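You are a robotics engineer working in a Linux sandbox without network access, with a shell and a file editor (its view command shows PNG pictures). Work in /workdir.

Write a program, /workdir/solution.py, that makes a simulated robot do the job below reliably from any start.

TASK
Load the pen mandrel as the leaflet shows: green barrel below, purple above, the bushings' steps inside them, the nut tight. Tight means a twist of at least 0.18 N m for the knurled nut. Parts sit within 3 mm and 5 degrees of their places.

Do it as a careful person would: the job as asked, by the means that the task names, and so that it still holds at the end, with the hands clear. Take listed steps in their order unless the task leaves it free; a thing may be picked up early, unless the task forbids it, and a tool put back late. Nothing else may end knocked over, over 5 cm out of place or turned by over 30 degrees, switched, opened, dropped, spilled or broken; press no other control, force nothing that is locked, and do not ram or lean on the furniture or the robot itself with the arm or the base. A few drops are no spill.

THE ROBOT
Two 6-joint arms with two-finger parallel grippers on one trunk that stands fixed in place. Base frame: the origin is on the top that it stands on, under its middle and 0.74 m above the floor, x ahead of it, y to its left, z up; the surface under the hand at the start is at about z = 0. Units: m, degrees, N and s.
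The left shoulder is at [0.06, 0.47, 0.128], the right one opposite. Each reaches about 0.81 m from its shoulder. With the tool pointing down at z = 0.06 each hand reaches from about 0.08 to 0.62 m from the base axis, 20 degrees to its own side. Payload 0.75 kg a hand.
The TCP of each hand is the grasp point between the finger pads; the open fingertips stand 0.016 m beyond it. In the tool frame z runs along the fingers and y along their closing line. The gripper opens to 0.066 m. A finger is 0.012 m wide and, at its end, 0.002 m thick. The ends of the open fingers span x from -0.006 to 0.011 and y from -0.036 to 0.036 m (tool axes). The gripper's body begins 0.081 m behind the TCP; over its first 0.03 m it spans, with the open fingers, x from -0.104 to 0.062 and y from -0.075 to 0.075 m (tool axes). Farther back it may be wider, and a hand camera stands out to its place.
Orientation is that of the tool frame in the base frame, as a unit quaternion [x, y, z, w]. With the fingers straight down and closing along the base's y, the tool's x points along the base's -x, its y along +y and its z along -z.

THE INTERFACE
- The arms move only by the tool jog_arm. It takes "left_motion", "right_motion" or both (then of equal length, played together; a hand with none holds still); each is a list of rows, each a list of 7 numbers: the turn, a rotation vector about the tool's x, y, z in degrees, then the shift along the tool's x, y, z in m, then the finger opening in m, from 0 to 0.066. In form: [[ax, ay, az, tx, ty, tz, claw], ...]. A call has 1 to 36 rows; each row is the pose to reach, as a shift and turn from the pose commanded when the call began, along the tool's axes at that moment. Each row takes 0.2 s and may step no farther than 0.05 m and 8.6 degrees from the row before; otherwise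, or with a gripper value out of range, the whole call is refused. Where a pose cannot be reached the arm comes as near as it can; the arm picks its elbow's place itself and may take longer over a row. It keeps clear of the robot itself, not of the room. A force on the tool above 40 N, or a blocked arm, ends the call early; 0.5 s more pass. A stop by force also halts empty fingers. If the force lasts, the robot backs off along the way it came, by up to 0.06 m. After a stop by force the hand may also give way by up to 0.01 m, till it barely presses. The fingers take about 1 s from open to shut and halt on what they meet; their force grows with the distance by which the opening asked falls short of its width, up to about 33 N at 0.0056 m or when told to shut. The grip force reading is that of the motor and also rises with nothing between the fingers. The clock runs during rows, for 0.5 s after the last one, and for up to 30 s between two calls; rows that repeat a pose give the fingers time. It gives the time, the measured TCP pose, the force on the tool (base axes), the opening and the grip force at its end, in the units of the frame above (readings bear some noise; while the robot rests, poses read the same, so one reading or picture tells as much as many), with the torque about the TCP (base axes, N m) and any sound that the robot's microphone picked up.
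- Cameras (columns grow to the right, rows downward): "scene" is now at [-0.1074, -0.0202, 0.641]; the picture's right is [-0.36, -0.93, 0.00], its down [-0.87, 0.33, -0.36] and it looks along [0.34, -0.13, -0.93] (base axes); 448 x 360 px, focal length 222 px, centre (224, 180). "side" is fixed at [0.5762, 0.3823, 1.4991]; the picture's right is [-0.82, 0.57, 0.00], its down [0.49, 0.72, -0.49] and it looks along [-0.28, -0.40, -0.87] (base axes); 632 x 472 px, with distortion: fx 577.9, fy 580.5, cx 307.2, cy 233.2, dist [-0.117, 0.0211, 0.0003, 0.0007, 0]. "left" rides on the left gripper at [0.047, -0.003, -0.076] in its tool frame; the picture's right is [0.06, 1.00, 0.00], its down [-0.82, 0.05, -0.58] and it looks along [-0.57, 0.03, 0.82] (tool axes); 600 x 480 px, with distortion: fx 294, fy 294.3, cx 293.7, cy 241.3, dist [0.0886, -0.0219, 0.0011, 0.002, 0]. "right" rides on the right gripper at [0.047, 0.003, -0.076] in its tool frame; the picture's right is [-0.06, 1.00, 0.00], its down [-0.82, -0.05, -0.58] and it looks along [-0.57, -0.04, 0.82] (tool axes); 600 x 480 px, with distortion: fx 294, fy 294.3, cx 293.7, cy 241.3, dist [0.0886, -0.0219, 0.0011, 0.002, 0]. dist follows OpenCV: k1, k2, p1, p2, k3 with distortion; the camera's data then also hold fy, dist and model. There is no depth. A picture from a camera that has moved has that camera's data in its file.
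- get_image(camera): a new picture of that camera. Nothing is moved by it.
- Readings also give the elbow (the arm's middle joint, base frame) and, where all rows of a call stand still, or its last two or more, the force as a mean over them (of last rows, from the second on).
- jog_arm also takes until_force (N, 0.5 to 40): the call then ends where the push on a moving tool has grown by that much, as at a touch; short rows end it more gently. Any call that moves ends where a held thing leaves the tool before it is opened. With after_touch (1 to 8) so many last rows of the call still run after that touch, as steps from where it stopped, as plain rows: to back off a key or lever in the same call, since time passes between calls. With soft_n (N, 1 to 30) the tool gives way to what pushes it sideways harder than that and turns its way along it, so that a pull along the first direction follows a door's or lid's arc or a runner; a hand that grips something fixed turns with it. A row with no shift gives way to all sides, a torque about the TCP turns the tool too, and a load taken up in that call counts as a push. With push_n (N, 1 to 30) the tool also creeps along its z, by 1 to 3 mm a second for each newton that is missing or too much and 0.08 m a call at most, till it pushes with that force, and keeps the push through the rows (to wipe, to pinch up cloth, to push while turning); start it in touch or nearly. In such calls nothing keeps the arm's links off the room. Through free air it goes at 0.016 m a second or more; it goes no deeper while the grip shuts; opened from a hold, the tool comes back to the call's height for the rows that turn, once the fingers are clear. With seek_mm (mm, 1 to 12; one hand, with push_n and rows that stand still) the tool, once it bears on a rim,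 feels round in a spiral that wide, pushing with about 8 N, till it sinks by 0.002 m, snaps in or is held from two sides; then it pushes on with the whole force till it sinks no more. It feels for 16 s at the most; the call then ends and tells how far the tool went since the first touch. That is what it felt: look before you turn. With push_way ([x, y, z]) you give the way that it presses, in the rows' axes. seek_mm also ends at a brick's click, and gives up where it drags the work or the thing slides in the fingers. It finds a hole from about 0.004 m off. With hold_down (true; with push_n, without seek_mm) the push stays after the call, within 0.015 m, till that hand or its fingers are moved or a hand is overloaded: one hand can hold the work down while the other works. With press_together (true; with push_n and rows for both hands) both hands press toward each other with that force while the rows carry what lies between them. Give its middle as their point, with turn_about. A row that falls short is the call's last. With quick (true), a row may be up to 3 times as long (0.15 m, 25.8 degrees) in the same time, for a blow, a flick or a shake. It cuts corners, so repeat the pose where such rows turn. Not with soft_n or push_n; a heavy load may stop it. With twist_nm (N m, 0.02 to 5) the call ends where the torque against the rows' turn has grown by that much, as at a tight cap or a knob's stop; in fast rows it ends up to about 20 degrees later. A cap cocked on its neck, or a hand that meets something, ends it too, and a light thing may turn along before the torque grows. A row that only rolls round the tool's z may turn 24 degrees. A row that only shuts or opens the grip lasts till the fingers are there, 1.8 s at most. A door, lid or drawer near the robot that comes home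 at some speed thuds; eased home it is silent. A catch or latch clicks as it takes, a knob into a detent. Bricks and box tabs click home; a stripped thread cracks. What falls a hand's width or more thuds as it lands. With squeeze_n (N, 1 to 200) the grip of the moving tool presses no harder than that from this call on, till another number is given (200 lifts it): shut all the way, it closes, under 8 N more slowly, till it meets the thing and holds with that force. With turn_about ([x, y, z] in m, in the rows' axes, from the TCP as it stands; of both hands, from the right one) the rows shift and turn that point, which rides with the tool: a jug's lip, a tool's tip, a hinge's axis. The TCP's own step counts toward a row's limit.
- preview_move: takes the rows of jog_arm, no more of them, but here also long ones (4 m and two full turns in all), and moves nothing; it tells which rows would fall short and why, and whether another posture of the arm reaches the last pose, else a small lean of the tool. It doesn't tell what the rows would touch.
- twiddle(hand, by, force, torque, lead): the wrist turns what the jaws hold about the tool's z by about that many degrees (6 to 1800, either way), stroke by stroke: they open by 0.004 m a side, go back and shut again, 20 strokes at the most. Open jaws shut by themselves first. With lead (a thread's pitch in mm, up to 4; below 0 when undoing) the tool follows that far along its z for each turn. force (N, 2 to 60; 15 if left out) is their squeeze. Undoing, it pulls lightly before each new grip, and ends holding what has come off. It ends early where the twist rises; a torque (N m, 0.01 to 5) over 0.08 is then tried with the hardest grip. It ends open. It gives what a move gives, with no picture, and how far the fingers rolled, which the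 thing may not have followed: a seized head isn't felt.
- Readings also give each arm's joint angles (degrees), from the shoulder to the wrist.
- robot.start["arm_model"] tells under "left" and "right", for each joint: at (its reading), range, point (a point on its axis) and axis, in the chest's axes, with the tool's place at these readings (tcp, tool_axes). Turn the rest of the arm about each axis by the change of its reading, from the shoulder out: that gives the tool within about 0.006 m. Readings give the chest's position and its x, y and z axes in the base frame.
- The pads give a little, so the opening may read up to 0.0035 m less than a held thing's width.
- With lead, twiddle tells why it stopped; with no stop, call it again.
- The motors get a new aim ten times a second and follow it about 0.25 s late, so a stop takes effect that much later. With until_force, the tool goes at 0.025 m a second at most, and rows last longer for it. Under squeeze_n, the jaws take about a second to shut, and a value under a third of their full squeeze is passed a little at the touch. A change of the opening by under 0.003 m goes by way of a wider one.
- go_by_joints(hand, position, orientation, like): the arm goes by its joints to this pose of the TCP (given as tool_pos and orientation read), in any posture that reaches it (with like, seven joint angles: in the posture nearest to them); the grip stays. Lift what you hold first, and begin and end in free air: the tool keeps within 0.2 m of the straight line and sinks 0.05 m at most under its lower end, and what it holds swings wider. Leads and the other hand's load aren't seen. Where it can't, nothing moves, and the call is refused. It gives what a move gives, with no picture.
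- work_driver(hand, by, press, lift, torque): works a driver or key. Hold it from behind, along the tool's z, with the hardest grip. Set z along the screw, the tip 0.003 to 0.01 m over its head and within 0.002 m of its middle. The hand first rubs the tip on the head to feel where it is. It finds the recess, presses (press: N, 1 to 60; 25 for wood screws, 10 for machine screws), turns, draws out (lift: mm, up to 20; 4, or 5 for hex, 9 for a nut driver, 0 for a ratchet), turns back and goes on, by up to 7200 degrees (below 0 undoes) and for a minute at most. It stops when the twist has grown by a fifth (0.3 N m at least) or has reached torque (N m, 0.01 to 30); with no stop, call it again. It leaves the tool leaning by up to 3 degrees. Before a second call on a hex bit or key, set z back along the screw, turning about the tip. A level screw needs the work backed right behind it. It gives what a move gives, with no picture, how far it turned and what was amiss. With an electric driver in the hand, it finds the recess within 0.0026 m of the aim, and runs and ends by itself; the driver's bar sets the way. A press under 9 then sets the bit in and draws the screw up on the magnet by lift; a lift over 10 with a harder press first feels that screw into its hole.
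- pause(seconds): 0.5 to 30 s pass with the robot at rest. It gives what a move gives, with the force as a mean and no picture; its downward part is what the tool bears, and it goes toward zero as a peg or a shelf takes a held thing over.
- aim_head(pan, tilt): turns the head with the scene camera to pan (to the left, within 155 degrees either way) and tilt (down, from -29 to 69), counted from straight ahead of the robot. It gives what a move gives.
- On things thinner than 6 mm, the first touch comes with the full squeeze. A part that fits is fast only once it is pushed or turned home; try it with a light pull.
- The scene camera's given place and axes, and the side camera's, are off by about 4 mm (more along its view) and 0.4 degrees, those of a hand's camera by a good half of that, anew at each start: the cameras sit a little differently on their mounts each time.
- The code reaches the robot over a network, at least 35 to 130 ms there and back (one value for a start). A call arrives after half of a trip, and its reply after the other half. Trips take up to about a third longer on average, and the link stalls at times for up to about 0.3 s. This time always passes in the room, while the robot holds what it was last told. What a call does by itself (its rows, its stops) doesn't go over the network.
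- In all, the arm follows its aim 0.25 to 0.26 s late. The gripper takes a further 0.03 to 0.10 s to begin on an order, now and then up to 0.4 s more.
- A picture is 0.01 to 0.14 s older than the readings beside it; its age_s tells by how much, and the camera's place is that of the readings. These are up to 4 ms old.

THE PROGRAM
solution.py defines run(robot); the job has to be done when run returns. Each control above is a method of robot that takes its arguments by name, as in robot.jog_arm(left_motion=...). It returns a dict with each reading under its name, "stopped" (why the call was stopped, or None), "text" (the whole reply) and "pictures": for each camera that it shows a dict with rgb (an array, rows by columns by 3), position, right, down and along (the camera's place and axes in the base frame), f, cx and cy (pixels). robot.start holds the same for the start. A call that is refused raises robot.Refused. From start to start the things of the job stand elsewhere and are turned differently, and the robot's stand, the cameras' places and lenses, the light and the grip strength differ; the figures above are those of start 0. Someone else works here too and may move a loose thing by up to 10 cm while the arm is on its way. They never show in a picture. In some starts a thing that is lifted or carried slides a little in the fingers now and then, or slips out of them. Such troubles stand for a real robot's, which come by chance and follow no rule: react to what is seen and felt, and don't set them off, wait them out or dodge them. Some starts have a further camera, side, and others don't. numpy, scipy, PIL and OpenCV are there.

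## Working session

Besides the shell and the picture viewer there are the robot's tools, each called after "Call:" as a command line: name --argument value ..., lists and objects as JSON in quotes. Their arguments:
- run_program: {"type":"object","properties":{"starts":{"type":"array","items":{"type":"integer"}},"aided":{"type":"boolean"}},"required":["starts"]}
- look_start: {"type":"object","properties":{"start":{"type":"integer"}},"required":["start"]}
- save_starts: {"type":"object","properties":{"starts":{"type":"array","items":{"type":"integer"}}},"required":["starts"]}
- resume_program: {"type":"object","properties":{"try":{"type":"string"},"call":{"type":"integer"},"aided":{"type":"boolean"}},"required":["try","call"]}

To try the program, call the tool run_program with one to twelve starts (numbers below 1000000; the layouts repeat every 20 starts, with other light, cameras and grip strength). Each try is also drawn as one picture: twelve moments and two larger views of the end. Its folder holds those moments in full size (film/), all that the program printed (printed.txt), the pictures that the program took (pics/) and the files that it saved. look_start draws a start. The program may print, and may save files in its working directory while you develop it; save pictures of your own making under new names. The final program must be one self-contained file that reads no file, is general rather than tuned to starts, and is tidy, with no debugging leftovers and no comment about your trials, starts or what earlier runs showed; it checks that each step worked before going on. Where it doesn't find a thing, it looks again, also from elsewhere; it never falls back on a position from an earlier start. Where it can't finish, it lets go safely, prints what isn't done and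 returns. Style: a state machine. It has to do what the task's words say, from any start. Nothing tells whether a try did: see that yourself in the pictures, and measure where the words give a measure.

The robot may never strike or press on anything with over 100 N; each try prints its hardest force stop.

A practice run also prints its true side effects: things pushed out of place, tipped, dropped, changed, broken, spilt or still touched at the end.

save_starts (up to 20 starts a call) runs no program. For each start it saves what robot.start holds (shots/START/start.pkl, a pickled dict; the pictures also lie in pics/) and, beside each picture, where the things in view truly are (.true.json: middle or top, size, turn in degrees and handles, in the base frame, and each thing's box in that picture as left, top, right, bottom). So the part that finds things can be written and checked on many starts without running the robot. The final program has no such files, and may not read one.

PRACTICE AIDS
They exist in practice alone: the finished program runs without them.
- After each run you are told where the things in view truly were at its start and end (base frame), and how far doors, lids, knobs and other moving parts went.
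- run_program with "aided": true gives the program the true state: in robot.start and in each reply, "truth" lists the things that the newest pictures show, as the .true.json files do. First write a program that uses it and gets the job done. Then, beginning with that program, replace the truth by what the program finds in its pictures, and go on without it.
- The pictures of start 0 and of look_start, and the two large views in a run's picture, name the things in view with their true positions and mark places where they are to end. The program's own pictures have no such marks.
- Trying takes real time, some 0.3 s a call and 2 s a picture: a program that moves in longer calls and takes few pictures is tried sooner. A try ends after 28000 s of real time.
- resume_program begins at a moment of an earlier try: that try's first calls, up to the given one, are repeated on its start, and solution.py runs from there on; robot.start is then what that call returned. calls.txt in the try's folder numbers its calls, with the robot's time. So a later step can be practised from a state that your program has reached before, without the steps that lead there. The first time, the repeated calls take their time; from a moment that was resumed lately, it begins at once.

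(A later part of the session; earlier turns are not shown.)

```bash
cd /workdir && cat src/a_geometry.py src/b_things.py src/c_picture.py
```

```text
"""Loads a pen mandrel with the right arm.

The arm's readings are first corrected against the hand camera. Then each part is found, picked up,
threaded on the rod, carried down to its seat and checked, and last the nut is screwed tight.
"""
from dataclasses import dataclass, field
from itertools import product

import cv2
import numpy as np
from scipy import ndimage
from scipy.optimize import least_squares, linear_sum_assignment
from scipy.spatial.transform import Rotation

UP = np.array([0.0, 0.0, 1.0])
MM = 0.001


# ---------------------------------------------------------------- geometry

def unit(v):
    return v / (np.linalg.norm(v, axis=-1, keepdims=True) + 1e-12)


def turn(rotvec):
    return Rotation.from_rotvec(rotvec).as_matrix()


def rotvec(matrix):
    return Rotation.from_matrix(matrix).as_rotvec()


def heading(yaw):
    return np.array([np.cos(np.radians(yaw)), np.sin(np.radians(yaw)), 0.0])


def bearing(v):
    return float(np.degrees(np.arctan2(v[1], v[0])))


def angle(a, b):
    return float(np.degrees(np.arccos(np.clip(unit(a) @ unit(b), -1, 1))))


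def apart(a, b):
    """The level distance between two points."""
    return float(np.linalg.norm((a - b)[:2]))


def at_height(p, z):
    return np.array([p[0], p[1], z])


def tool_axes(yaw, lean=0.0):
    """The tool pointing down with its camera looking toward yaw; lean swings the fingers that way."""
    return Rotation.from_euler("ZY", [yaw, 180 - lean], degrees=True).as_matrix()


def line(a, b, count):
    """Points along an edge, each row with the edge's direction: [x, y, z, dx, dy, dz]."""
    a, b = np.asarray(a, float), np.asarray(b, float)
    share = (np.arange(count)[:, None] + 0.5) / count
    return np.hstack([a + (b - a) * share, np.tile(unit(b - a), (count, 1))])


def slab_edges(middle, yaw, length, width, bottom, top, eye, pitch):
    """The edges of a flat box that can be seen from eye."""
    along, across = heading(yaw) * length / 2, heading(yaw + 90) * width / 2
    edges = []
    for out, half in ((along, across), (across, -along), (-along, -across), (-across, along)):
        faces_eye = (eye - middle - out) @ out > 0
        heights = [top] if not faces_eye else [bottom] if top - bottom < 4 * MM else [bottom, top]
        for z in heights:
            mid = at_height(middle, z) + out
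            edges.append(line(mid - half, mid + half, int(2 * np.linalg.norm(half) / pitch)))
    return np.vstack(edges)


def twist(position, axes, to_position, to_axes):
    """The turn and the shift that lead from one pose to another."""
    return np.concatenate([rotvec(to_axes @ axes.T), to_position - position])


def twisted(position, axes, by):
    return position + by[3:], turn(by[:3]) @ axes


def raised(pose, by):
    return pose[0] + by * UP, pose[1]


def moved(edges, by, centre):
    """Edge rows after a twist about centre; several twists give as many copies."""
    by = np.asarray(by)
    back = np.swapaxes(turn(by[..., :3]), -1, -2)
    return np.concatenate([(edges[:, :3] - centre) @ back + centre + by[..., None, 3:], edges[:, 3:] @ back], axis=-1)


def shifted(edges, by):
    """Edge rows after a level shift or one in space; several shifts give as many copies."""
    by = np.asarray(by)
    return edges + np.concatenate([by, np.zeros((*by.shape[:-1], 6 - by.shape[-1]))], axis=-1)[..., None, :]


def grid(reach, pitch):
    ticks = pitch * np.arange(-round(reach / pitch), round(reach / pitch) + 1)
    return np.stack(np.meshgrid(ticks, ticks), axis=-1).reshape(-1, 2)


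def best_of(trials):
    """Of tuples that begin with a merit, the one with the highest."""
    return max(trials, key=lambda trial: trial[0])


def tamed(misfit, scale):
    """Residuals whose squares grow only slowly beyond scale, so that stray matches count little."""
    return np.sign(misfit) * scale * np.sqrt(np.log1p((misfit / scale) ** 2))


def climb(score, spread, widths, count=500):
    """The offsets, within about spread, that score best: found by sampling ever more narrowly."""
    draw = np.random.default_rng(0).multivariate_normal
    middle, scatter = np.zeros(len(spread)), np.eye(len(spread))
    for width in widths:
        trials = draw(middle, scatter, count)
        merit = score(trials * spread, width) * np.exp(-0.01 * (trials ** 2).sum(axis=1))
        best = trials[np.argsort(-merit)[:count // 12]]
        middle, scatter = best[:count // 24].mean(axis=0), 1.3 * np.cov(best.T) + 0.0004 * np.eye(len(spread))
    return middle * spread


class Body:
    """A turned shape, given in mm: outline (radius, height) from foot to top, sharp rims, and bore."""

    def __init__(self, outline, rims, bore=0.0, pitch=1.5):
        self.radii, self.heights = np.array(outline, float).T * MM
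        self.rims = np.array(rims, float).reshape(-1, 2) * MM
        self.bore, self.pitch = bore * MM, pitch * MM
        self.length, self.radius = self.heights[-1], self.radii.max()
        self.belly = self.heights[self.radii > self.radius - 0.1 * MM].mean()

    def hides(self, points, foot, axis, eye):
        """Which of the points lie behind this body."""
        steps = np.geomspace(0.7 * MM, 0.22, 48)[:, None, None]
        steps = np.minimum(steps, np.linalg.norm(eye - points, axis=1)[:, None])
        probes = points + steps * unit(eye - points) - foot
        height = probes @ axis
        radius = np.linalg.norm(probes - height[..., None] * axis, axis=-1)
        skin = 0.15 * MM
        inside = ((height > skin) & (height < self.length - skin) & (radius > self.bore)
                  & (radius < np.interp(height, self.heights, self.radii) - skin))
        return inside.any(axis=0)

    def edges(self, foot, axis, eye):
        """The silhouette and the rims that can be seen from eye."""
        eye_height = (eye - foot) @ axis
        near = eye - foot - eye_height * axis
        distance, near = np.linalg.norm(near) + 1e-9, unit(near)
        side = np.cross(axis, near)
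        edges = []
        for r0, r1, h0, h1 in zip(self.radii, self.radii[1:], self.heights, self.heights[1:]):
            count = int((h1 - h0) / self.pitch)
            if not count:
                continue
            slope = (r1 - r0) / (h1 - h0)
            h = h0 + (h1 - h0) * (np.arange(count)[:, None] + 0.5) / count
            r = r0 + slope * (h - h0)
            cos = (r + slope * (eye_height - h)) / distance
            for sign in (-1, 1):
                out = cos * near + sign * np.sqrt(np.maximum(1 - cos ** 2, 0)) * side
                rows = np.hstack([foot + r * out + h * axis, unit(axis + slope * out)])
                edges.append(rows[np.abs(cos[:, 0]) < 0.97])
        for r, h in self.rims:
            count = max(12, int(2 * np.pi * r / self.pitch))
            a = 2 * np.pi * (np.arange(count)[:, None] + 0.5) / count
            out = np.cos(a) * near + np.sin(a) * side
            edges.append(np.hstack([foot + r * out + h * axis, np.cross(axis, out)]))
        edges = np.vstack(edges)
        return edges[~self.hides(edges[:, :3], foot, axis, eye)]


@dataclass
class Solid:
    """A body at a place."""
    body: Body
    foot: np.ndarray
    axis: np.ndarray = field(default_factory=UP.copy)

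    @property
    def middle(self):
        return self.foot + self.axis * self.body.length / 2

    @property
    def top(self):
        return self.foot + self.axis * self.body.length

    @property
    def lies(self):
        return abs(self.axis[2]) < 0.5

    def reversed(self):
        return Solid(self.body, self.top, -self.axis)

    def edges(self, eye, others=()):
        return unhidden(self.body.edges(self.foot, self.axis, eye), eye, others)

    def moved(self, by, centre):
        row = moved(np.concatenate([self.foot, self.axis])[None], by, centre)[0]
        return Solid(self.body, row[:3], row[3:])

    def into(self, position, axes):
        return Solid(self.body, (self.foot - position) @ axes, self.axis @ axes)

    def out_of(self, position, axes):
        return Solid(self.body, position + axes @ self.foot, axes @ self.axis)


def unhidden(edges, eye, solids):
    for solid in solids:
        edges = edges[~solid.body.hides(edges[:, :3], solid.foot, solid.axis, eye)]
    return edges


# ---------------------------------------------------------------- the things

BOARD_LENGTH, BOARD_WIDTH, BOARD_TOP = 0.56, 0.16, 0.014
BOARD_TINT = 0.195, -0.295   # log of red over green, and of blue over green
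MAT_WIDTH, MAT_TOP = 0.14, 0.016

DISC = Body([(60, 0), (60, 18.5), (56, 22.2)], [(60, 0), (60, 18.5), (56, 22.2)], pitch=5)
COLLAR = Body([(11, 0), (11, 11.8)], [(11, 11.8)], pitch=3)
SHAFT = Body([(3.08, 0), (3.08, 171)], [], pitch=4)
THREAD = Body([(3.08, 0), (3.08, 14.7), (1.9, 16)], [(3.08, 14.7)], pitch=1)
THREAD_PITCH = 1.27 * MM
STEP = 7 * MM


@dataclass(eq=False)
class Kind:
    """A kind of part, with its foot being the end that goes on the rod first."""
    name: str
    body: Body
    colour: str
    grip: float             # how high over the foot the pads take it
    sunk: float = 0.0       # how far the foot goes into the part below it
    socketed: bool = False  # whether it is kept with its step in a socket

    @property
    def reversible(self):
        return np.allclose(self.body.radii, self.body.radii[::-1], atol=0.01 * MM, rtol=0)


def barrel(length):
    heights = np.linspace(0, length, 10)
    radii = 10.2 - 1.5 * (2 * heights / length - 1) ** 2
    return Body(list(zip(radii, heights)), [(8.7, 0), (8.7, length), (5.55, 0), (5.55, length)], bore=5.3)


def bushing(step_below, step_above):
    low = 7 * step_below
    high = low + 14
    outline, rims = [(7.7, low), (7.7, high)], [(7.7, low), (7.7, high), (3.9, 0), (3.9, high + 7 * step_above)]
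    if step_below:
        outline, rims = [(4.3, 0), (5.2, 2), (5.2, 7), *outline], [*rims, (5.2, low)]
    if step_above:
        outline, rims = [*outline, (5.2, high), (5.2, high + 5), (4.3, high + 7)], [*rims, (5.2, high)]
    return Body(outline, rims, bore=3.2, pitch=1.2)


SPACER = Kind("black spacer", Body([(9.1, 0), (9.1, 20)], [(9.1, 0), (9.1, 20), (3.45, 0), (3.45, 20)], 3.2),
              "black", 0.014)
STEP_UP = Kind("lower end bushing", bushing(False, True), "steel", 0.013)
DOUBLE = Kind("double bushing", bushing(True, True), "steel", 0.022, STEP, socketed=True)
STEP_DOWN = Kind("upper end bushing", bushing(True, False), "steel", 0.022, STEP, socketed=True)
GREEN = Kind("green barrel", barrel(54), "green", 0.030, STEP)
PURPLE = Kind("purple barrel", barrel(44), "purple", 0.024, STEP)
NUT = Kind("knurled nut", Body([(8, 0), (8, 6), (13.8, 6), (13.8, 18)],
                               [(8, 0), (13.8, 6), (13.8, 18), (3.9, 0), (3.9, 18)], 3.0), "brass", 0.014)
ORDER = (SPACER, STEP_UP, GREEN, DOUBLE, PURPLE, STEP_DOWN, SPACER, NUT)

COLOURS = {
    "green": lambda red, blue, light: (red < -0.15) & (blue < -0.15),
    "purple": lambda red, blue, light: (red > 0.1) & (blue > 0.2),
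    "brass": lambda red, blue, light: (red > 0.05) & (blue < -0.65),
    "black": lambda red, blue, light: (np.abs(red) < 0.17) & (np.abs(blue) < 0.24) & (light < 4.6),
    "steel": lambda red, blue, light: (np.abs(red) < 0.14) & (np.abs(blue) < 0.16),
}


# ---------------------------------------------------------------- pictures

class Picture:
    """A picture with its lens and its camera's pose, and the search for a model's edges in it."""

    def __init__(self, data):
        self.rgb = data["rgb"]
        self.eye = np.array(data["position"], float)
        self.axes = Rotation.from_matrix(np.array([data["right"], data["down"], data["along"]]).T).as_matrix()
        self.focal = np.array([data["f"], data.get("fy", data["f"])])
        self.centre = np.array([data["cx"], data["cy"]])
        self.dist = np.array(data.get("dist", np.zeros(5)), float)
        self.size = np.array(self.rgb.shape[1::-1])
        self.tone = cv2.GaussianBlur(16 * np.sqrt(self.rgb.astype(np.float32) + 4), (0, 0), 0.7)
        light = np.log(cv2.GaussianBlur(self.rgb.astype(np.float32), (0, 0), 0.7) + 6)
        self.red, self.blue, self.light = light[..., 0] - light[..., 1], light[..., 2] - light[..., 1], light[..., 1]
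        self.blocked = np.zeros(self.rgb.shape[:2], bool)

    def balance(self, wood):
        """Takes out the camera's colour cast, by points that lie on the board."""
        pixels = self.project(wood)
        columns, rows = pixels[self.shows(pixels)].astype(int).T
        if len(rows) > 40:
            for plane, usual in zip((self.red, self.blue), BOARD_TINT):
                plane -= np.clip(np.median(plane[rows, columns]) - usual, -0.12, 0.12)

    def project(self, points):
        local = (points - self.eye) @ self.axes
        depth = np.maximum(local[..., 2], MM)
        x, y = local[..., 0] / depth, local[..., 1] / depth
        k1, k2, p1, p2, k3 = self.dist
        r2 = np.minimum(x * x + y * y, 2.5)
        gain = 1 + r2 * (k1 + r2 * (k2 + r2 * k3))
        u = x * gain + 2 * p1 * x * y + p2 * (r2 + 2 * np.minimum(x * x, 2.5))
        v = y * gain + 2 * p2 * x * y + p1 * (r2 + 2 * np.minimum(y * y, 2.5))
        return np.clip(np.stack([u, v], axis=-1) * self.focal + self.centre, -3000, 3000)

    def on_plane(self, pixel, z):
        """Where the ray through a pixel meets the level plane at z; None if it never does."""
        matrix = np.array([[self.focal[0], 0, self.centre[0]], [0, self.focal[1], self.centre[1]], [0, 0, 1]])
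        ideal = cv2.undistortPoints(np.array([[pixel]], float), matrix, self.dist).ravel()
        ray = self.axes @ np.append(ideal, 1)
        return self.eye + ray * (z - self.eye[2]) / ray[2] if ray[2] < -0.05 else None

    def shows(self, pixels):
        inside = ((pixels > 2) & (pixels < self.size - 3)).all(axis=-1)
        index = np.clip(pixels, 0, self.size - 1).astype(int)
        return inside & ~self.blocked[index[..., 1], index[..., 0]]

    @staticmethod
    def sample(image, pixels):
        flat = pixels.reshape(-1, pixels.shape[-2], 2).astype(np.float32)
        values = cv2.remap(image, flat[..., 0], flat[..., 1], cv2.INTER_LINEAR, borderMode=cv2.BORDER_REPLICATE)
        return values.reshape(pixels.shape[:-1] + image.shape[2:])

    def trace(self, edges):
        """The pixels of edge points, and the unit normals there."""
        pixels = self.project(edges[..., :3])
        along = unit(self.project(edges[..., :3] + 1e-4 * edges[..., 3:]) - pixels)
        return pixels, np.stack([-along[..., 1], along[..., 0]], axis=-1)

    def support(self, edges, width=1.0):
        """How well each set of edge points lies on edges of the picture that run the same way, 0 to 1."""
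        pixels, normals = self.trace(edges)
        along = normals[..., ::-1] * [1, -1]
        across, lengthwise = (np.linalg.norm(self.sample(self.tone, pixels + width * way)
                                             - self.sample(self.tone, pixels - width * way), axis=-1)
                              for way in (normals, along))
        step = np.maximum(across - lengthwise - 1.5 * width, 0)
        shown = self.shows(pixels)
        return (step / (step + 10) * shown).sum(axis=-1) / np.maximum(shown.sum(axis=-1), 0.4 * shown.shape[-1])

    def match(self, edges, reach):
        """For each edge point the picture's edge within reach pixels: its place, normal and weight."""
        pixels, normals = self.trace(edges)
        offsets = np.arange(-reach - 1, reach + 1.01, 0.5)
        probes = pixels[:, None] + offsets[:, None] * normals[:, None]
        along = (normals[:, ::-1] * [1, -1])[:, None]
        tone = sum(self.sample(self.tone, probes + k * along) for k in (-1, 0, 1)) / 3
        slope = np.linalg.norm(tone[:, 2:] - tone[:, :-2], axis=2)
        before, here, after = slope[:, :-2], slope[:, 1:-1], slope[:, 2:]
        offsets = offsets[2:-2]
        merit = np.minimum(here, 25) * np.exp(-(offsets / reach) ** 2) * ((here >= before) & (here >= after))
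        best = np.arange(len(edges)), merit.argmax(axis=1)
        bend = np.minimum(before[best] - 2 * here[best] + after[best], -1e-6)
        offset = offsets[best[1]] + np.clip(0.25 * (before[best] - after[best]) / bend, -0.25, 0.25)
        weight = np.clip((here[best] - 2) / 8, 0, 1) * (merit[best] > 0) * self.shows(pixels)
        return pixels + offset[:, None] * normals, normals, weight

    def misfit(self, edges, matches):
        targets, normals, weight = matches
        return ((self.project(edges[:, :3]) - targets) * normals).sum(axis=1) * weight

    def agreement(self, edges):
        """The share of the edge points in view that lie within a pixel of an edge of the picture."""
        targets, normals, weight = self.match(edges, 2.5)
        near = np.abs(self.misfit(edges, (targets, normals, 1))) < 1
        return (near & (weight > 0.25)).sum() / max(self.shows(self.project(edges[:, :3])).sum(), 20)

    def covered_by(self, corners):
        """The mask of a flat shape with these corners."""
        rim = np.vstack([line(a, b, 12)[:, :3] for a, b in zip(corners, np.roll(corners, 1, axis=0))])
        mask = cv2.fillPoly(np.zeros(self.blocked.shape, np.uint8), [np.round(self.project(rim)).astype(np.int32)], 1)
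        return mask > 0

    def blobs(self, mask, least):
        """The middle pixel and the area of each patch of a mask."""
        _, _, stats, middles = cv2.connectedComponentsWithStats((mask & ~self.blocked).astype(np.uint8))
        return [(middle, area) for middle, area in zip(middles[1:], stats[1:, 4]) if area >= least]

    def scale(self, point):
        """Pixels to the metre at a point."""
        return self.focal[0] / max((point - self.eye) @ self.axes[:, 2], MM)
```

```bash
cd /workdir && cat src/d_arm.py src/e_scene.py
```

```text
# ---------------------------------------------------------------- the arm

class Trouble(Exception):
    """A step did not work."""


class Lost(Trouble):
    """The held part has left the fingers."""


class Moved(Trouble):
    """The mandrel is not where it was."""


class Arm:
    """The right arm. Its poses are the readings, corrected by what the hand camera has shown."""

    # How far each joint trails its command; for the shoulder, per metre of reach.
    PLAY = np.radians([0.2, 1.7, 0.58, 0.17, 0.25, 0.2])
    # The likely size of the errors: joint offsets, sag, the camera's tilt, the base's tilt and height.
    ERRORS = np.append(np.radians([1.5, 1.5, 2, 2, 4] + [2] * 3 + [0.4] * 3 + [0.4] * 2), 2 * MM)
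    WIDE = 0.066

    def __init__(self, robot):
        self.robot = robot
        model, chest = robot.start["arm_model"]["right"], np.array(robot.start["chest position"])
        self.real = [i for i, axis in enumerate(model["axis"]) if any(axis)]
        self.home = np.radians(model["at"])[self.real]
        self.home_tool = model["tcp"] + chest, Rotation.from_matrix(np.transpose(model["tool_axes"])).as_matrix()
        self.hinges = unit(np.array(model["axis"])[self.real])
        self.pivots = np.array(model["point"])[self.real] + chest
        self.shoulder = self.pivots[1]
        self.errors = np.zeros(len(self.ERRORS))
        self.lag = np.zeros(6)
        self.claw = self.WIDE
        self.held = None
        self.read(robot.start)
        self.mounts = []
        self.note_mount(Picture(robot.start["pictures"]["right"]))
        self.eye, self.view = self.nominal_eye, self.nominal_view

    # Kinematics

    def forward(self, joints):
        """The tool's position and axes at these joint angles, and its twist for a turn of each joint."""
        axes, shift, hinges, pivots = np.eye(3), np.zeros(3), [], []
        for hinge, pivot, step in zip(self.hinges, self.pivots, turn(self.hinges * (joints - self.home)[:, None])):
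            hinges.append(axes @ hinge)
            pivots.append(axes @ pivot + shift)
            axes, shift = axes @ step, shift + axes @ (pivot - step @ pivot)
        position = axes @ self.home_tool[0] + shift
        return position, axes @ self.home_tool[1], np.hstack([hinges, np.cross(hinges, position - pivots)]).T

    @staticmethod
    def joint_steps(jacobian, by):
        weights = np.array([0.2] * 3 + [1] * 3)
        weighted = jacobian * weights[:, None]
        return np.linalg.solve(weighted.T @ weighted + 4e-5 * np.eye(6), weighted.T @ (by * weights))

    def correction(self, joints, errors):
        """The shift and turn that take the tool from where it is read to where it is."""
        position, axes, jacobian = self.forward(joints)
        weight = -(jacobian[3:].T + np.cross(jacobian[:3].T, axes[:, 2] * -0.12))[:, 2]
        offsets = np.append(0, errors[:5])
        offsets[[1, 2, 4]] += errors[5:8] * weight[[1, 2, 4]]
        true_position, true_axes, _ = self.forward(joints + offsets)
        tilt = turn([*errors[11:13], 0])
        true_position = self.shoulder + tilt @ (true_position - self.shoulder) + errors[13] * UP
        spin = tilt @ true_axes @ axes.T
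        return true_position - spin @ position, spin

    def true_pose(self, reading, errors):
        joints, position, axes = reading
        shift, spin = self.correction(joints, errors)
        return shift + spin @ position, spin @ axes

    def read(self, reply):
        self.reading = (np.radians(reply["right_joint angles"])[self.real], np.array(reply["right_tool_pos"]),
                        Rotation.from_quat(reply["right_orientation"]).as_matrix())
        self.force, self.torque = np.array(reply["right_ft_force"]), np.array(reply["right_ft_torque"])
        self.opening = reply["right_opening"]

    @property
    def pose(self):
        return self.true_pose(self.reading, self.errors)

    @property
    def position(self):
        return self.pose[0]

    @property
    def axes(self):
        return self.pose[1]

    def outward(self, point):
        return bearing(point - self.shoulder)

    def gap(self, pose, balls):
        """The least distance from the hand at a pose to these balls: [x, y, z, radius]."""
        jaw = self.claw / 2 / MM
        boxes = np.array([[-104, 62, 75, -250, -81], [20, 75, 25, -110, -60], [-35, 30, jaw + 32, -81, -45],
                          [-24, 20, jaw + 32, -45, -20], [-15, 13, jaw + 20, -20, -2], [-8, 11, jaw + 13, -2, 7],
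                          [-4, 11, jaw + 7, 7, 16]]) * MM
        low, high = boxes[:, [0, 2, 3]] * [1, -1, 1], boxes[:, [1, 2, 4]]
        local = ((balls[:, :3] - pose[0]) @ pose[1])[:, None]
        return (np.linalg.norm(np.maximum(low - local, local - high).clip(0), axis=2) - balls[:, 3:]).min()

    # Motion

    def play(self, position):
        return self.PLAY * [1, np.linalg.norm((position - self.shoulder)[:2]), 1, 1, 1, 1]

    def plan(self, poses):
        """Rows through these poses, each leading the joints by their play; and the lead and travel at the end."""
        joints, lag, travel, last = self.reading[0], self.lag, np.zeros(6), self.pose
        jacobian = self.forward(joints)[2]
        origin, frame = twisted(*self.reading[1:], jacobian @ lag)
        rows = []
        for pose in poses:
            steps = self.joint_steps(jacobian, twist(*last, *pose))
            joints, travel, last = joints + steps, travel * (travel * steps > 0) + steps, pose
            shift, spin = self.correction(joints, self.errors)
            aim = spin.T @ (pose[0] - shift), spin.T @ pose[1]
            *reached, jacobian = self.forward(joints)
            joints = joints + self.joint_steps(jacobian, twist(*reached, *aim))
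            lag = np.clip(lag + 8 * steps, -self.play(pose[0]), self.play(pose[0]))
            position, axes = twisted(*aim, jacobian @ lag)
            rows.append([*np.degrees(rotvec(frame.T @ axes)), *(position - origin) @ frame, self.claw])
        return np.array(rows).tolist(), lag, travel

    def path(self, poses, pace, spin=6.5):
        """Poses on straight lines through the given ones, at most pace metres and spin degrees apart."""
        steps, last = [], self.pose
        for pose in poses:
            by = twist(*last, *pose)
            count = int(max(np.linalg.norm(by[3:]) / pace, np.degrees(np.linalg.norm(by[:3])) / spin)) + 1
            steps += [twisted(*last, by * (k + 1) / count) for k in range(count)]
            last = pose
        return steps

    def call(self, control, **arguments):
        """Uses a control of the robot. Tells whether it ran to its end, and keeps the reply."""
        self.reply = control(**arguments)
        self.read(self.reply)
        finished = not self.reply["stopped"] and "out of reach" not in self.reply["text"]
        if not finished:
            self.lag = np.zeros(6)
        if self.held and self.opening < self.held.body.radius:
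            raise Lost("the part left the fingers")
        return finished

    def follow(self, poses, **options):
        """Takes the tool through these poses, one to a row. Tells whether it got to the last."""
        for first in range(0, len(poses), 30):
            part = poses[first:first + 30]
            rows, lag, travel = self.plan(part)
            if not self.call(self.robot.jog_arm, right_motion=rows, **options):
                return False
            play = self.play(self.position)
            short = self.joint_steps(self.forward(self.reading[0])[2], twist(*self.pose, *part[-1]))
            self.lag = np.where(np.abs(travel) > 2 * play, lag, np.clip(lag + short, -play, play))
        return True

    def move(self, *poses, pace=0.035, **options):
        return self.follow(self.path(poses, pace), **options)

    def settle(self, pose, within=0.7 * MM, tries=5):
        """Nudges the tool till it is at the pose or bears on something. Gives the distance that is left."""
        for _ in range(tries):
            off = twist(*self.pose, *pose)
            if np.linalg.norm(off * [0.05, 0.05, 0.02, 1, 1, 0.5]) < within or not self.move(pose):
                break
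            if np.linalg.norm(self.force) > 18:
                break
        return np.linalg.norm(self.position - pose[0])

    def ease(self):
        """Lifts the tool till it bears on nothing."""
        for _ in range(4):
            if self.force[2] > 11:
                self.move(raised(self.pose, 1.5 * MM))

    def stay(self, rows, **options):
        return self.call(self.robot.jog_arm, right_motion=[[0, 0, 0, 0, 0, 0, self.claw]] * rows, **options)

    def roll(self, by, rows, **options):
        """Rolls the tool clockwise about its fingers. Tells whether it got all the way."""
        motion = [[0, 0, by * (row + 1) / rows, 0, 0, 0, self.claw] for row in range(rows)]
        return self.call(self.robot.jog_arm, right_motion=motion, **options)

    def grip(self, claw, **options):
        self.claw = claw
        self.stay(3, **options)

    def in_reach(self, *poses):
        rows = self.plan(self.path(poses, 0.06, 20))[0]
        return "every row is in reach" in self.robot.preview_move(right_motion=rows[-36:])["text"]

    # The hand camera

    def note_mount(self, picture):
        """Averages where the robot believes its camera to sit on the tool."""
        _, position, axes = self.reading
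        self.mounts.append(((picture.eye - position) @ axes, axes.T @ picture.axes))
        eyes, views = zip(*self.mounts)
        self.nominal_eye = np.mean(eyes, axis=0)
        self.nominal_view = Rotation.from_matrix(np.array(views)).mean().as_matrix()

    def picture(self, data=None):
        picture = Picture(data or self.robot.get_image(camera="right")["pictures"]["right"])
        self.note_mount(picture)
        axes = picture.axes @ self.nominal_view.T
        picture.reading = self.reading = self.reading[0], picture.eye - axes @ self.nominal_eye, axes
        self.place(picture, self.errors)
        self.mask_fingers(picture)
        return picture

    def place(self, picture, errors):
        """Sets a picture's camera where these errors of the arm put it."""
        position, axes = self.true_pose(picture.reading, errors)
        axes = axes @ turn(errors[8:11])
        picture.eye, picture.axes = position + axes @ self.eye, axes @ self.view

    def finger_corners(self):
        """For each finger, in the tool frame: up its inner edge, its two tip corners, up its outer edge."""
        corners = np.array([[-15.6, 4.1, -24], [-0.7, -0.1, 16], [9.6, -0.1, 16], [12.1, 14.1, -4]]) * MM
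        corners[:, 1] += self.opening / 2
        return corners * [1, -1, 1], corners

    def mask_fingers(self, picture):
        mask = np.zeros(picture.blocked.shape, np.uint8)
        width, height = picture.size
        position, axes = self.pose
        for corners, side in zip(self.finger_corners(), (0, width)):
            inner, near_tip, far_tip, _ = picture.project(position + corners @ axes.T)
            base = near_tip + (inner - near_tip) * (height - near_tip[1]) / (inner[1] - near_tip[1])
            outline = [base, near_tip, far_tip, (side, far_tip[1] + 20), (side, height)]
            cv2.fillPoly(mask, [np.round(outline).astype(np.int32)], 1)
        picture.blocked = cv2.dilate(mask, np.ones((5, 5), np.uint8)) > 0

    def find_fingers(self, picture):
        """Learns from the fingers' outline where the camera really sits. Tells if the outline fits."""
        edges = np.vstack([line(a + (b - a) * 0.1, b + (a - b) * 0.1, 14) for corners in self.finger_corners()
                           for a, b in zip(corners, corners[1:])])
        picture.eye, picture.axes, picture.blocked = self.eye, self.view, picture.blocked & False
        shift = climb(lambda trials, width: picture.support(shifted(edges, -trials), width),
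                      np.full(3, 3 * MM), (6, 5, 4, 3, 2, 1.5))
        for reach in (4, 2, 2):
            matches = picture.match(shifted(edges, -shift), reach)
            shift = least_squares(lambda x: picture.misfit(shifted(edges, -x), matches), shift,
                                  loss="cauchy", f_scale=0.4, x_scale=MM).x
        fits = picture.agreement(shifted(edges, -shift)) > 0.6
        if fits:
            self.eye = self.eye + shift
        return fits


# ---------------------------------------------------------------- the board and the stand

@dataclass
class Scene:
    """Where the board lies, where the mandrel stands on it, and how many parts are on their seats."""
    board: np.ndarray
    yaw: float
    foot: np.ndarray
    loaded: int = 0

    def change(self, by):
        self.board, self.foot = self.board + [*by[:2], 0], self.foot + [*by[3:5], 0]
        self.yaw += np.degrees(by[2])

    def stand(self):
        solids, foot = [], self.foot
        for body in (DISC, COLLAR, SHAFT, THREAD):
            solids.append(Solid(body, foot))
            foot = solids[-1].top
        return solids

    def seats(self):
        """Every part as it is to sit on the rod."""
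        solids, top = [], self.stand()[1].top
        for kind in ORDER:
            solids.append(Solid(kind.body, top - kind.sunk * UP))
            top = solids[-1].top
        return solids

    def stack(self):
        return self.seats()[:self.loaded]

    @property
    def tip(self):
        return self.stand()[-1].top

    def board_points(self):
        points = grid(BOARD_LENGTH / 2 - 0.01, 0.01)
        points = points[(np.abs(points[:, 0]) > MAT_WIDTH / 2) & (np.abs(points[:, 1]) < BOARD_WIDTH / 2 - 0.005)]
        return at_height(self.board, BOARD_TOP) + points @ [heading(self.yaw), heading(self.yaw + 90)]

    def mat_corners(self):
        middle = at_height(self.board, MAT_TOP)
        return [middle + heading(self.yaw + yaw) * 0.75 * MAT_WIDTH for yaw in range(45, 360, 90)]

    def off_middle(self, point):
        return [abs((point - self.board) @ heading(self.yaw + quarter)) for quarter in (0, 90)]

    def surrounds(self, point):
        """Whether a part could stand at this point: on the board or near it, and beside the mandrel's base."""
        along, across = self.off_middle(point)
        return max(along - BOARD_LENGTH / 2, across - BOARD_WIDTH / 2) < 0.1 and apart(point, self.foot) > DISC.radius

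    def room(self, point, taken):
        """How free a point of the board is from the board's rim and from these points."""
        along, across = self.off_middle(point)
        rim = min(BOARD_LENGTH / 2 - along, BOARD_WIDTH / 2 - across)
        return min(1.5 * rim, *(apart(point, other) for other in taken))

    def ground(self, point):
        """The height of the board, the mat or the table under a point."""
        along, across = self.off_middle(point)
        if max(along, across) < MAT_WIDTH / 2:
            return MAT_TOP
        return BOARD_TOP if along < BOARD_LENGTH / 2 and across < BOARD_WIDTH / 2 else 0.0

    def board_edges(self, eye):
        edges = np.vstack([slab_edges(self.board, self.yaw, BOARD_LENGTH, BOARD_WIDTH, 0, BOARD_TOP, eye, 0.012),
                           slab_edges(self.board, self.yaw, MAT_WIDTH, MAT_WIDTH, BOARD_TOP, MAT_TOP, eye, 0.005)])
        return unhidden(edges, eye, self.stand()[:1])

    def stand_edges(self, eye, others=()):
        solids = self.stand()
        return np.vstack([solid.edges(eye, [*solids[1:], *self.stack(), *others]) for solid in solids])

    def stack_edges(self, eye, others=()):
        stack = self.stack()
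        return [solid.edges(eye, [*stack, self.stand()[2], *others])[::3] for solid in stack]

    def edges(self, eye):
        return np.vstack([self.board_edges(eye), self.stand_edges(eye)])


def find_disc(picture):
    """The feet of all teal patches that have the size and the outline of the mandrel's base, best first."""
    teal = ndimage.binary_opening((picture.red < -0.16) & (np.abs(picture.blue) < 0.2))
    found = []
    for pixel, area in picture.blobs(teal, 150):
        middle = picture.on_plane(pixel, MAT_TOP + DISC.length * 0.7)
        if middle is None or not 0.3 < area / (np.pi * (DISC.radius * picture.scale(middle)) ** 2) < 1.8:
            continue
        foot = at_height(middle, MAT_TOP)
        edges = Solid(DISC, foot).edges(picture.eye)
        shift = climb(lambda trials, width: picture.support(shifted(edges, trials), width),
                      np.full(2, 8 * MM), (3, 2, 1), 240)
        found.append((picture.support(shifted(edges, shift)), foot + [*shift, 0]))
    return [foot for merit, foot in sorted(found, key=lambda item: -item[0])]


def find_scene(picture):
    """The mandrel on its board, as a picture from afar shows them; None if it doesn't."""
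    for foot in find_disc(picture):
        shifts = grid(0.03, 0.006)
        trials = []
        for yaw in range(0, 180, 2):
            edges = Scene(foot, yaw, foot).board_edges(picture.eye)
            merit = picture.support(shifted(edges, shifts), 1.5)
            trials.append((merit.max(), yaw, tuple(shifts[merit.argmax()])))
        merit, yaw, shift = max(trials)
        if merit > 0.33:
            return Scene(foot + [*shift, 0], yaw, foot)
    return None


def align(picture, edges_from, spread):
    """Moves a picture's camera, within about spread, till the given edges lie on the picture's."""
    edges = edges_from(picture.eye)
    edges = edges[(np.abs(picture.project(edges[:, :3]) - picture.size / 2) < picture.size * 0.6).all(axis=1)]
    widths = np.geomspace(max(2, spread[0] * picture.focal[0] * 0.8), 1.5, 10)
    by = climb(lambda trials, width: picture.support(moved(edges, trials, picture.eye), width), spread, widths)
    for reach in (4, 3, 2):
        matches = picture.match(moved(edges, by, picture.eye), reach)
        by = least_squares(lambda x: np.append(tamed(picture.misfit(moved(edges, x, picture.eye), matches), reach / 4),
                                               x / spread), by, x_scale=spread).x
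    back = turn(-by[:3])
    picture.eye, picture.axes = picture.eye - back @ by[3:], back @ picture.axes


def calibrate(arm, scene, pictures):
    """Fits the arm's errors and the scene to pictures whose cameras have been aligned with it."""
    views = []
    for picture in pictures:
        board, stand = scene.board_edges(picture.eye), scene.stand_edges(picture.eye)
        views.append((picture, board, stand, picture.match(np.vstack([board, stand]), 2.5)))
    spread = np.append(arm.ERRORS, [0.02, 0.02, 0.1, 0.02, 0.02])

    def misfit(x):
        errors, (bx, by, spin, sx, sy) = x[:-5], x[-5:]
        rows = [x / spread]
        for picture, board, stand, matches in views:
            arm.place(picture, errors)
            edges = np.vstack([moved(board, [0, 0, spin, bx, by, 0], scene.board), stand + [sx, sy, 0, 0, 0, 0]])
            rows.append(0.3 * tamed(picture.misfit(edges, matches), 2))
        return np.concatenate(rows)

    x = least_squares(misfit, np.append(arm.errors, np.zeros(5)), x_scale=spread, ftol=1e-4).x
    arm.errors = x[:-5]
    for picture in pictures:
        arm.place(picture, arm.errors)
    scene.change(x[-5:])
```

```bash
cd /workdir && cat src/f_parts.py
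```

```text
# ---------------------------------------------------------------- the parts

LEAST_MERIT = 0.36   # how well a part's outline must fit from afar to be worth a closer look


@dataclass(eq=False)
class Sighting:
    """A loose part: for each kind that it might be, how well that fits and where it then stands."""
    merit: dict
    solid: dict

    @property
    def likeliest(self):
        return self.solid[max(self.merit, key=self.merit.get)]


def outline(kind, solid, eye, others=()):
    """The visible edges of a loose part; a step that it stands on is taken to be in its socket."""
    edges = solid.edges(eye, others)
    if kind.socketed and solid.axis[2] > 0.9:
        edges = edges[(edges[:, :3] - solid.foot) @ solid.axis > STEP - 0.1 * MM]
    return edges


def tint(picture, kind, solid):
    """The share of the part's patch in the picture that has the part's colour."""
    across = unit(np.cross(solid.axis, picture.eye - solid.foot))
    points = np.array([solid.foot + solid.axis * solid.body.length * height + across * solid.body.radius * side
                       for height in np.linspace(0.4, 1, 7) for side in np.linspace(-0.8, 0.8, 7)])
    pixels = picture.project(points)
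    pixels = np.round(pixels[picture.shows(pixels)]).astype(int)
    values = (plane[pixels[:, 1], pixels[:, 0]] for plane in (picture.red, picture.blue, picture.light))
    return COLOURS[kind.colour](*values).sum() / max(len(pixels), 20)


def in_view(picture, solid):
    return picture.shows(picture.project(np.array([solid.foot, solid.middle, solid.top]))).sum() >= 2


def quality(picture, edges):
    return (picture.support(edges) + picture.agreement(edges)) / 2


def shifts_along(*directions):
    return np.hstack([np.zeros((len(directions), 3)), directions])


def turns_about(*rotvecs):
    return np.hstack([np.radians(rotvecs), np.zeros((len(rotvecs), 3))])


def refine(picture, edges, centre, ways, start=None):
    """The twist about centre that lays edges on the picture's: a sum of the given ways, each of its likely size."""
    x = np.zeros(len(ways)) if start is None else start
    for reach in (3, 2, 1.5):
        matches = picture.match(moved(edges, x @ ways, centre), reach)
        x = least_squares(lambda x: np.append(tamed(picture.misfit(moved(edges, x @ ways, centre), matches), 0.6), x),
                          x, ftol=1e-4).x
    return x @ ways


def locate(picture, kind, solid, reach):
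    """The part where the picture shows it, within reach of where it is expected, and how well it fits."""
    pitch = 1 / picture.scale(solid.middle)
    for span, width in ((reach, max(1.0, reach / pitch / 20)), (3 * pitch, 1.0)):
        shifts, trials = grid(span, width * pitch), []
        for yaw in np.radians((-10, -5, 0, 5, 10)) if solid.lies else (0,):
            turned = solid.moved([0, 0, yaw, 0, 0, 0], solid.middle)
            merit = picture.support(shifted(outline(kind, turned, picture.eye), shifts), width)
            trials.append((merit.max(), Solid(solid.body, turned.foot + [*shifts[merit.argmax()], 0], turned.axis)))
        solid = best_of(trials)[1]
    ways = np.vstack([shifts_along(*np.diag([3, 3, 0.7]) * MM), turns_about([0, 0, 3 * solid.lies])])
    solid = solid.moved(refine(picture, outline(kind, solid, picture.eye), solid.middle, ways), solid.middle)
    return solid, quality(picture, outline(kind, solid, picture.eye))


def is_there(solid, merit):
    """Whether a close look bears a part out. One that lies mirrors the board, so its outline is fainter."""
    return merit > (0.36 if solid.lies else 0.45)


def locate_held(picture, solid, axes, pads):
    """The part that is held at pads by a tool with these axes, which may have slid or tipped, and how well it fits."""
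    across, closing, along = axes.T

    def fit(solid, give):
        ways = np.vstack([shifts_along(across * 2 * MM, closing * 0.6 * MM, along * give * MM),
                          turns_about(closing * 2 * give, across * 0.5)])
        for spread in (1.0, 0.25):
            steps = spread * np.linspace(-2.5, 2.5, 15)
            trials = np.stack(np.meshgrid(steps, [0], steps, steps, [0]), axis=-1).reshape(-1, 5)
            merit = picture.support(moved(solid.edges(picture.eye)[::2], trials @ ways, pads), 1 + 1.5 * spread)
            best = (merit * np.exp(-0.01 * (trials ** 2).sum(axis=1))).argmax()
            solid = solid.moved(trials[best] @ ways, pads)
        solid = solid.moved(refine(picture, solid.edges(picture.eye), pads, ways), pads)
        return solid, quality(picture, solid.edges(picture.eye))

    as_gripped, slid = fit(solid, 0.3), fit(solid, 3)
    return slid if slid[1] > as_gripped[1] + 0.05 else as_gripped


def standing(kind, point, scene):
    return Solid(kind.body, at_height(point, scene.ground(point) + 2 * MM * kind.socketed))


def lying(kind, point, scene, yaw):
    middle = at_height(point, scene.ground(point) + kind.body.radius)
    return Solid(kind.body, middle - heading(yaw) * kind.body.length / 2, heading(yaw))


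def spots(pictures, scene, colour, height, least):
    """Where patches of a colour, of a part's size, are on the board or near it, if so high over the ground."""
    found = []
    for picture in pictures:
        mask = COLOURS[colour](picture.red, picture.blue, picture.light)
        if colour in ("black", "steel"):
            mask &= ~picture.covered_by(scene.mat_corners())
        for pixel, area in picture.blobs(ndimage.binary_opening(ndimage.binary_closing(mask, iterations=2)), 10):
            point = picture.on_plane(pixel, BOARD_TOP + height)
            if point is not None and scene.surrounds(point) and least < area / picture.scale(point) ** 2 < 0.05 ** 2:
                found.append(picture.on_plane(pixel, scene.ground(point) + height))
    return found


def clusters(points, width, least):
    """The middles of the groups of at least so many points, the fullest first."""
    middles = []
    while points:
        group = max(([other for other in points if apart(other, point) < width] for point in points), key=len)
        middles += [np.mean(group, axis=0)] * (len(group) >= least)
        points = [point for point in points if not any(point is other for other in group)]
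    return middles


def lying_spots(pictures, scene, kind):
    return clusters(spots(pictures, scene, kind.colour, kind.body.radius, kind.body.radius ** 2), 8 * MM, 2)


def weigh(pictures, kind, solid, others):
    """How well the nearest pictures together support a guess, and the place near it where they do."""
    shifts, votes, weights = grid(9 * MM, 0.75 * MM), [], []
    side = round(len(shifts) ** 0.5)
    pictures = [picture for picture in pictures if in_view(picture, solid)]
    pictures = sorted(pictures, key=lambda picture: np.linalg.norm(picture.eye - solid.foot))[:4]
    for picture in pictures:
        edges = outline(kind, solid, picture.eye, others)
        if len(edges) > 20:
            merit = picture.support(shifted(edges[::len(edges) // 100 + 1], shifts)).reshape(side, side)
            votes.append(0.4 * merit + 0.6 * ndimage.maximum_filter(merit, 3))
            weights.append(picture.scale(solid.middle))
    if not votes:
        return 0.0, solid
    merit = np.average(votes, axis=0, weights=weights).ravel()
    solid = Solid(solid.body, solid.foot + [*shifts[merit.argmax()], 0], solid.axis)
    colour = np.mean([tint(picture, kind, solid) for picture in pictures])
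    return merit.max() * min(1.0, 0.5 + colour / 0.5) * (1.0 if len(votes) > 1 else 0.8), solid


def weigh_lying(pictures, kind, point, scene):
    """How well the pictures support a part that lies near a point, and how it then lies."""
    yaws = np.arange(0, 180 if kind.reversible else 360, 20)
    for turns in ((-7, 0, 7), (-3, 0, 3), ()):
        merit, solid = best_of(weigh(pictures, kind, lying(kind, point, scene, yaw), scene.stand()) for yaw in yaws)
        point, yaws = solid.middle, np.add(bearing(solid.axis), turns)
    return merit, solid


def find_parts(pictures, scene, kinds, fallen=None):
    """The loose parts of these kinds that the pictures show; one of the fallen kind may lie on its side."""
    rated = []
    for kind in kinds:
        for point in clusters(spots(pictures, scene, kind.colour, 0.7 * kind.body.length, 20 * MM ** 2), 5 * MM, 1):
            rated.append((*weigh(pictures, kind, standing(kind, point, scene), scene.stand()), kind))
        if kind is fallen:
            for point in lying_spots(pictures, scene, kind):
                rated.append((*weigh_lying(pictures, kind, point, scene), kind))
    found = []
    for merit, solid, kind in sorted(rated, key=lambda item: -item[0]):
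        same = [part for part in found if apart(part.likeliest.middle, solid.middle) < 14 * MM]
        if same:
            same[0].merit.setdefault(kind, merit)
            same[0].solid.setdefault(kind, solid)
        elif merit > LEAST_MERIT:
            found.append(Sighting({kind: merit}, {kind: solid}))
    return found


def assign(sightings, wanted):
    """Shares the sightings out among the wanted kinds so that they fit best together: (kind, sighting) pairs."""
    merit = np.array([[part.merit.get(kind, 0.0) for part in sightings] for kind in wanted])
    return [(wanted[row], sightings[column]) for row, column in zip(*linear_sum_assignment(-merit ** 2))
            if merit[row, column] > LEAST_MERIT]
```

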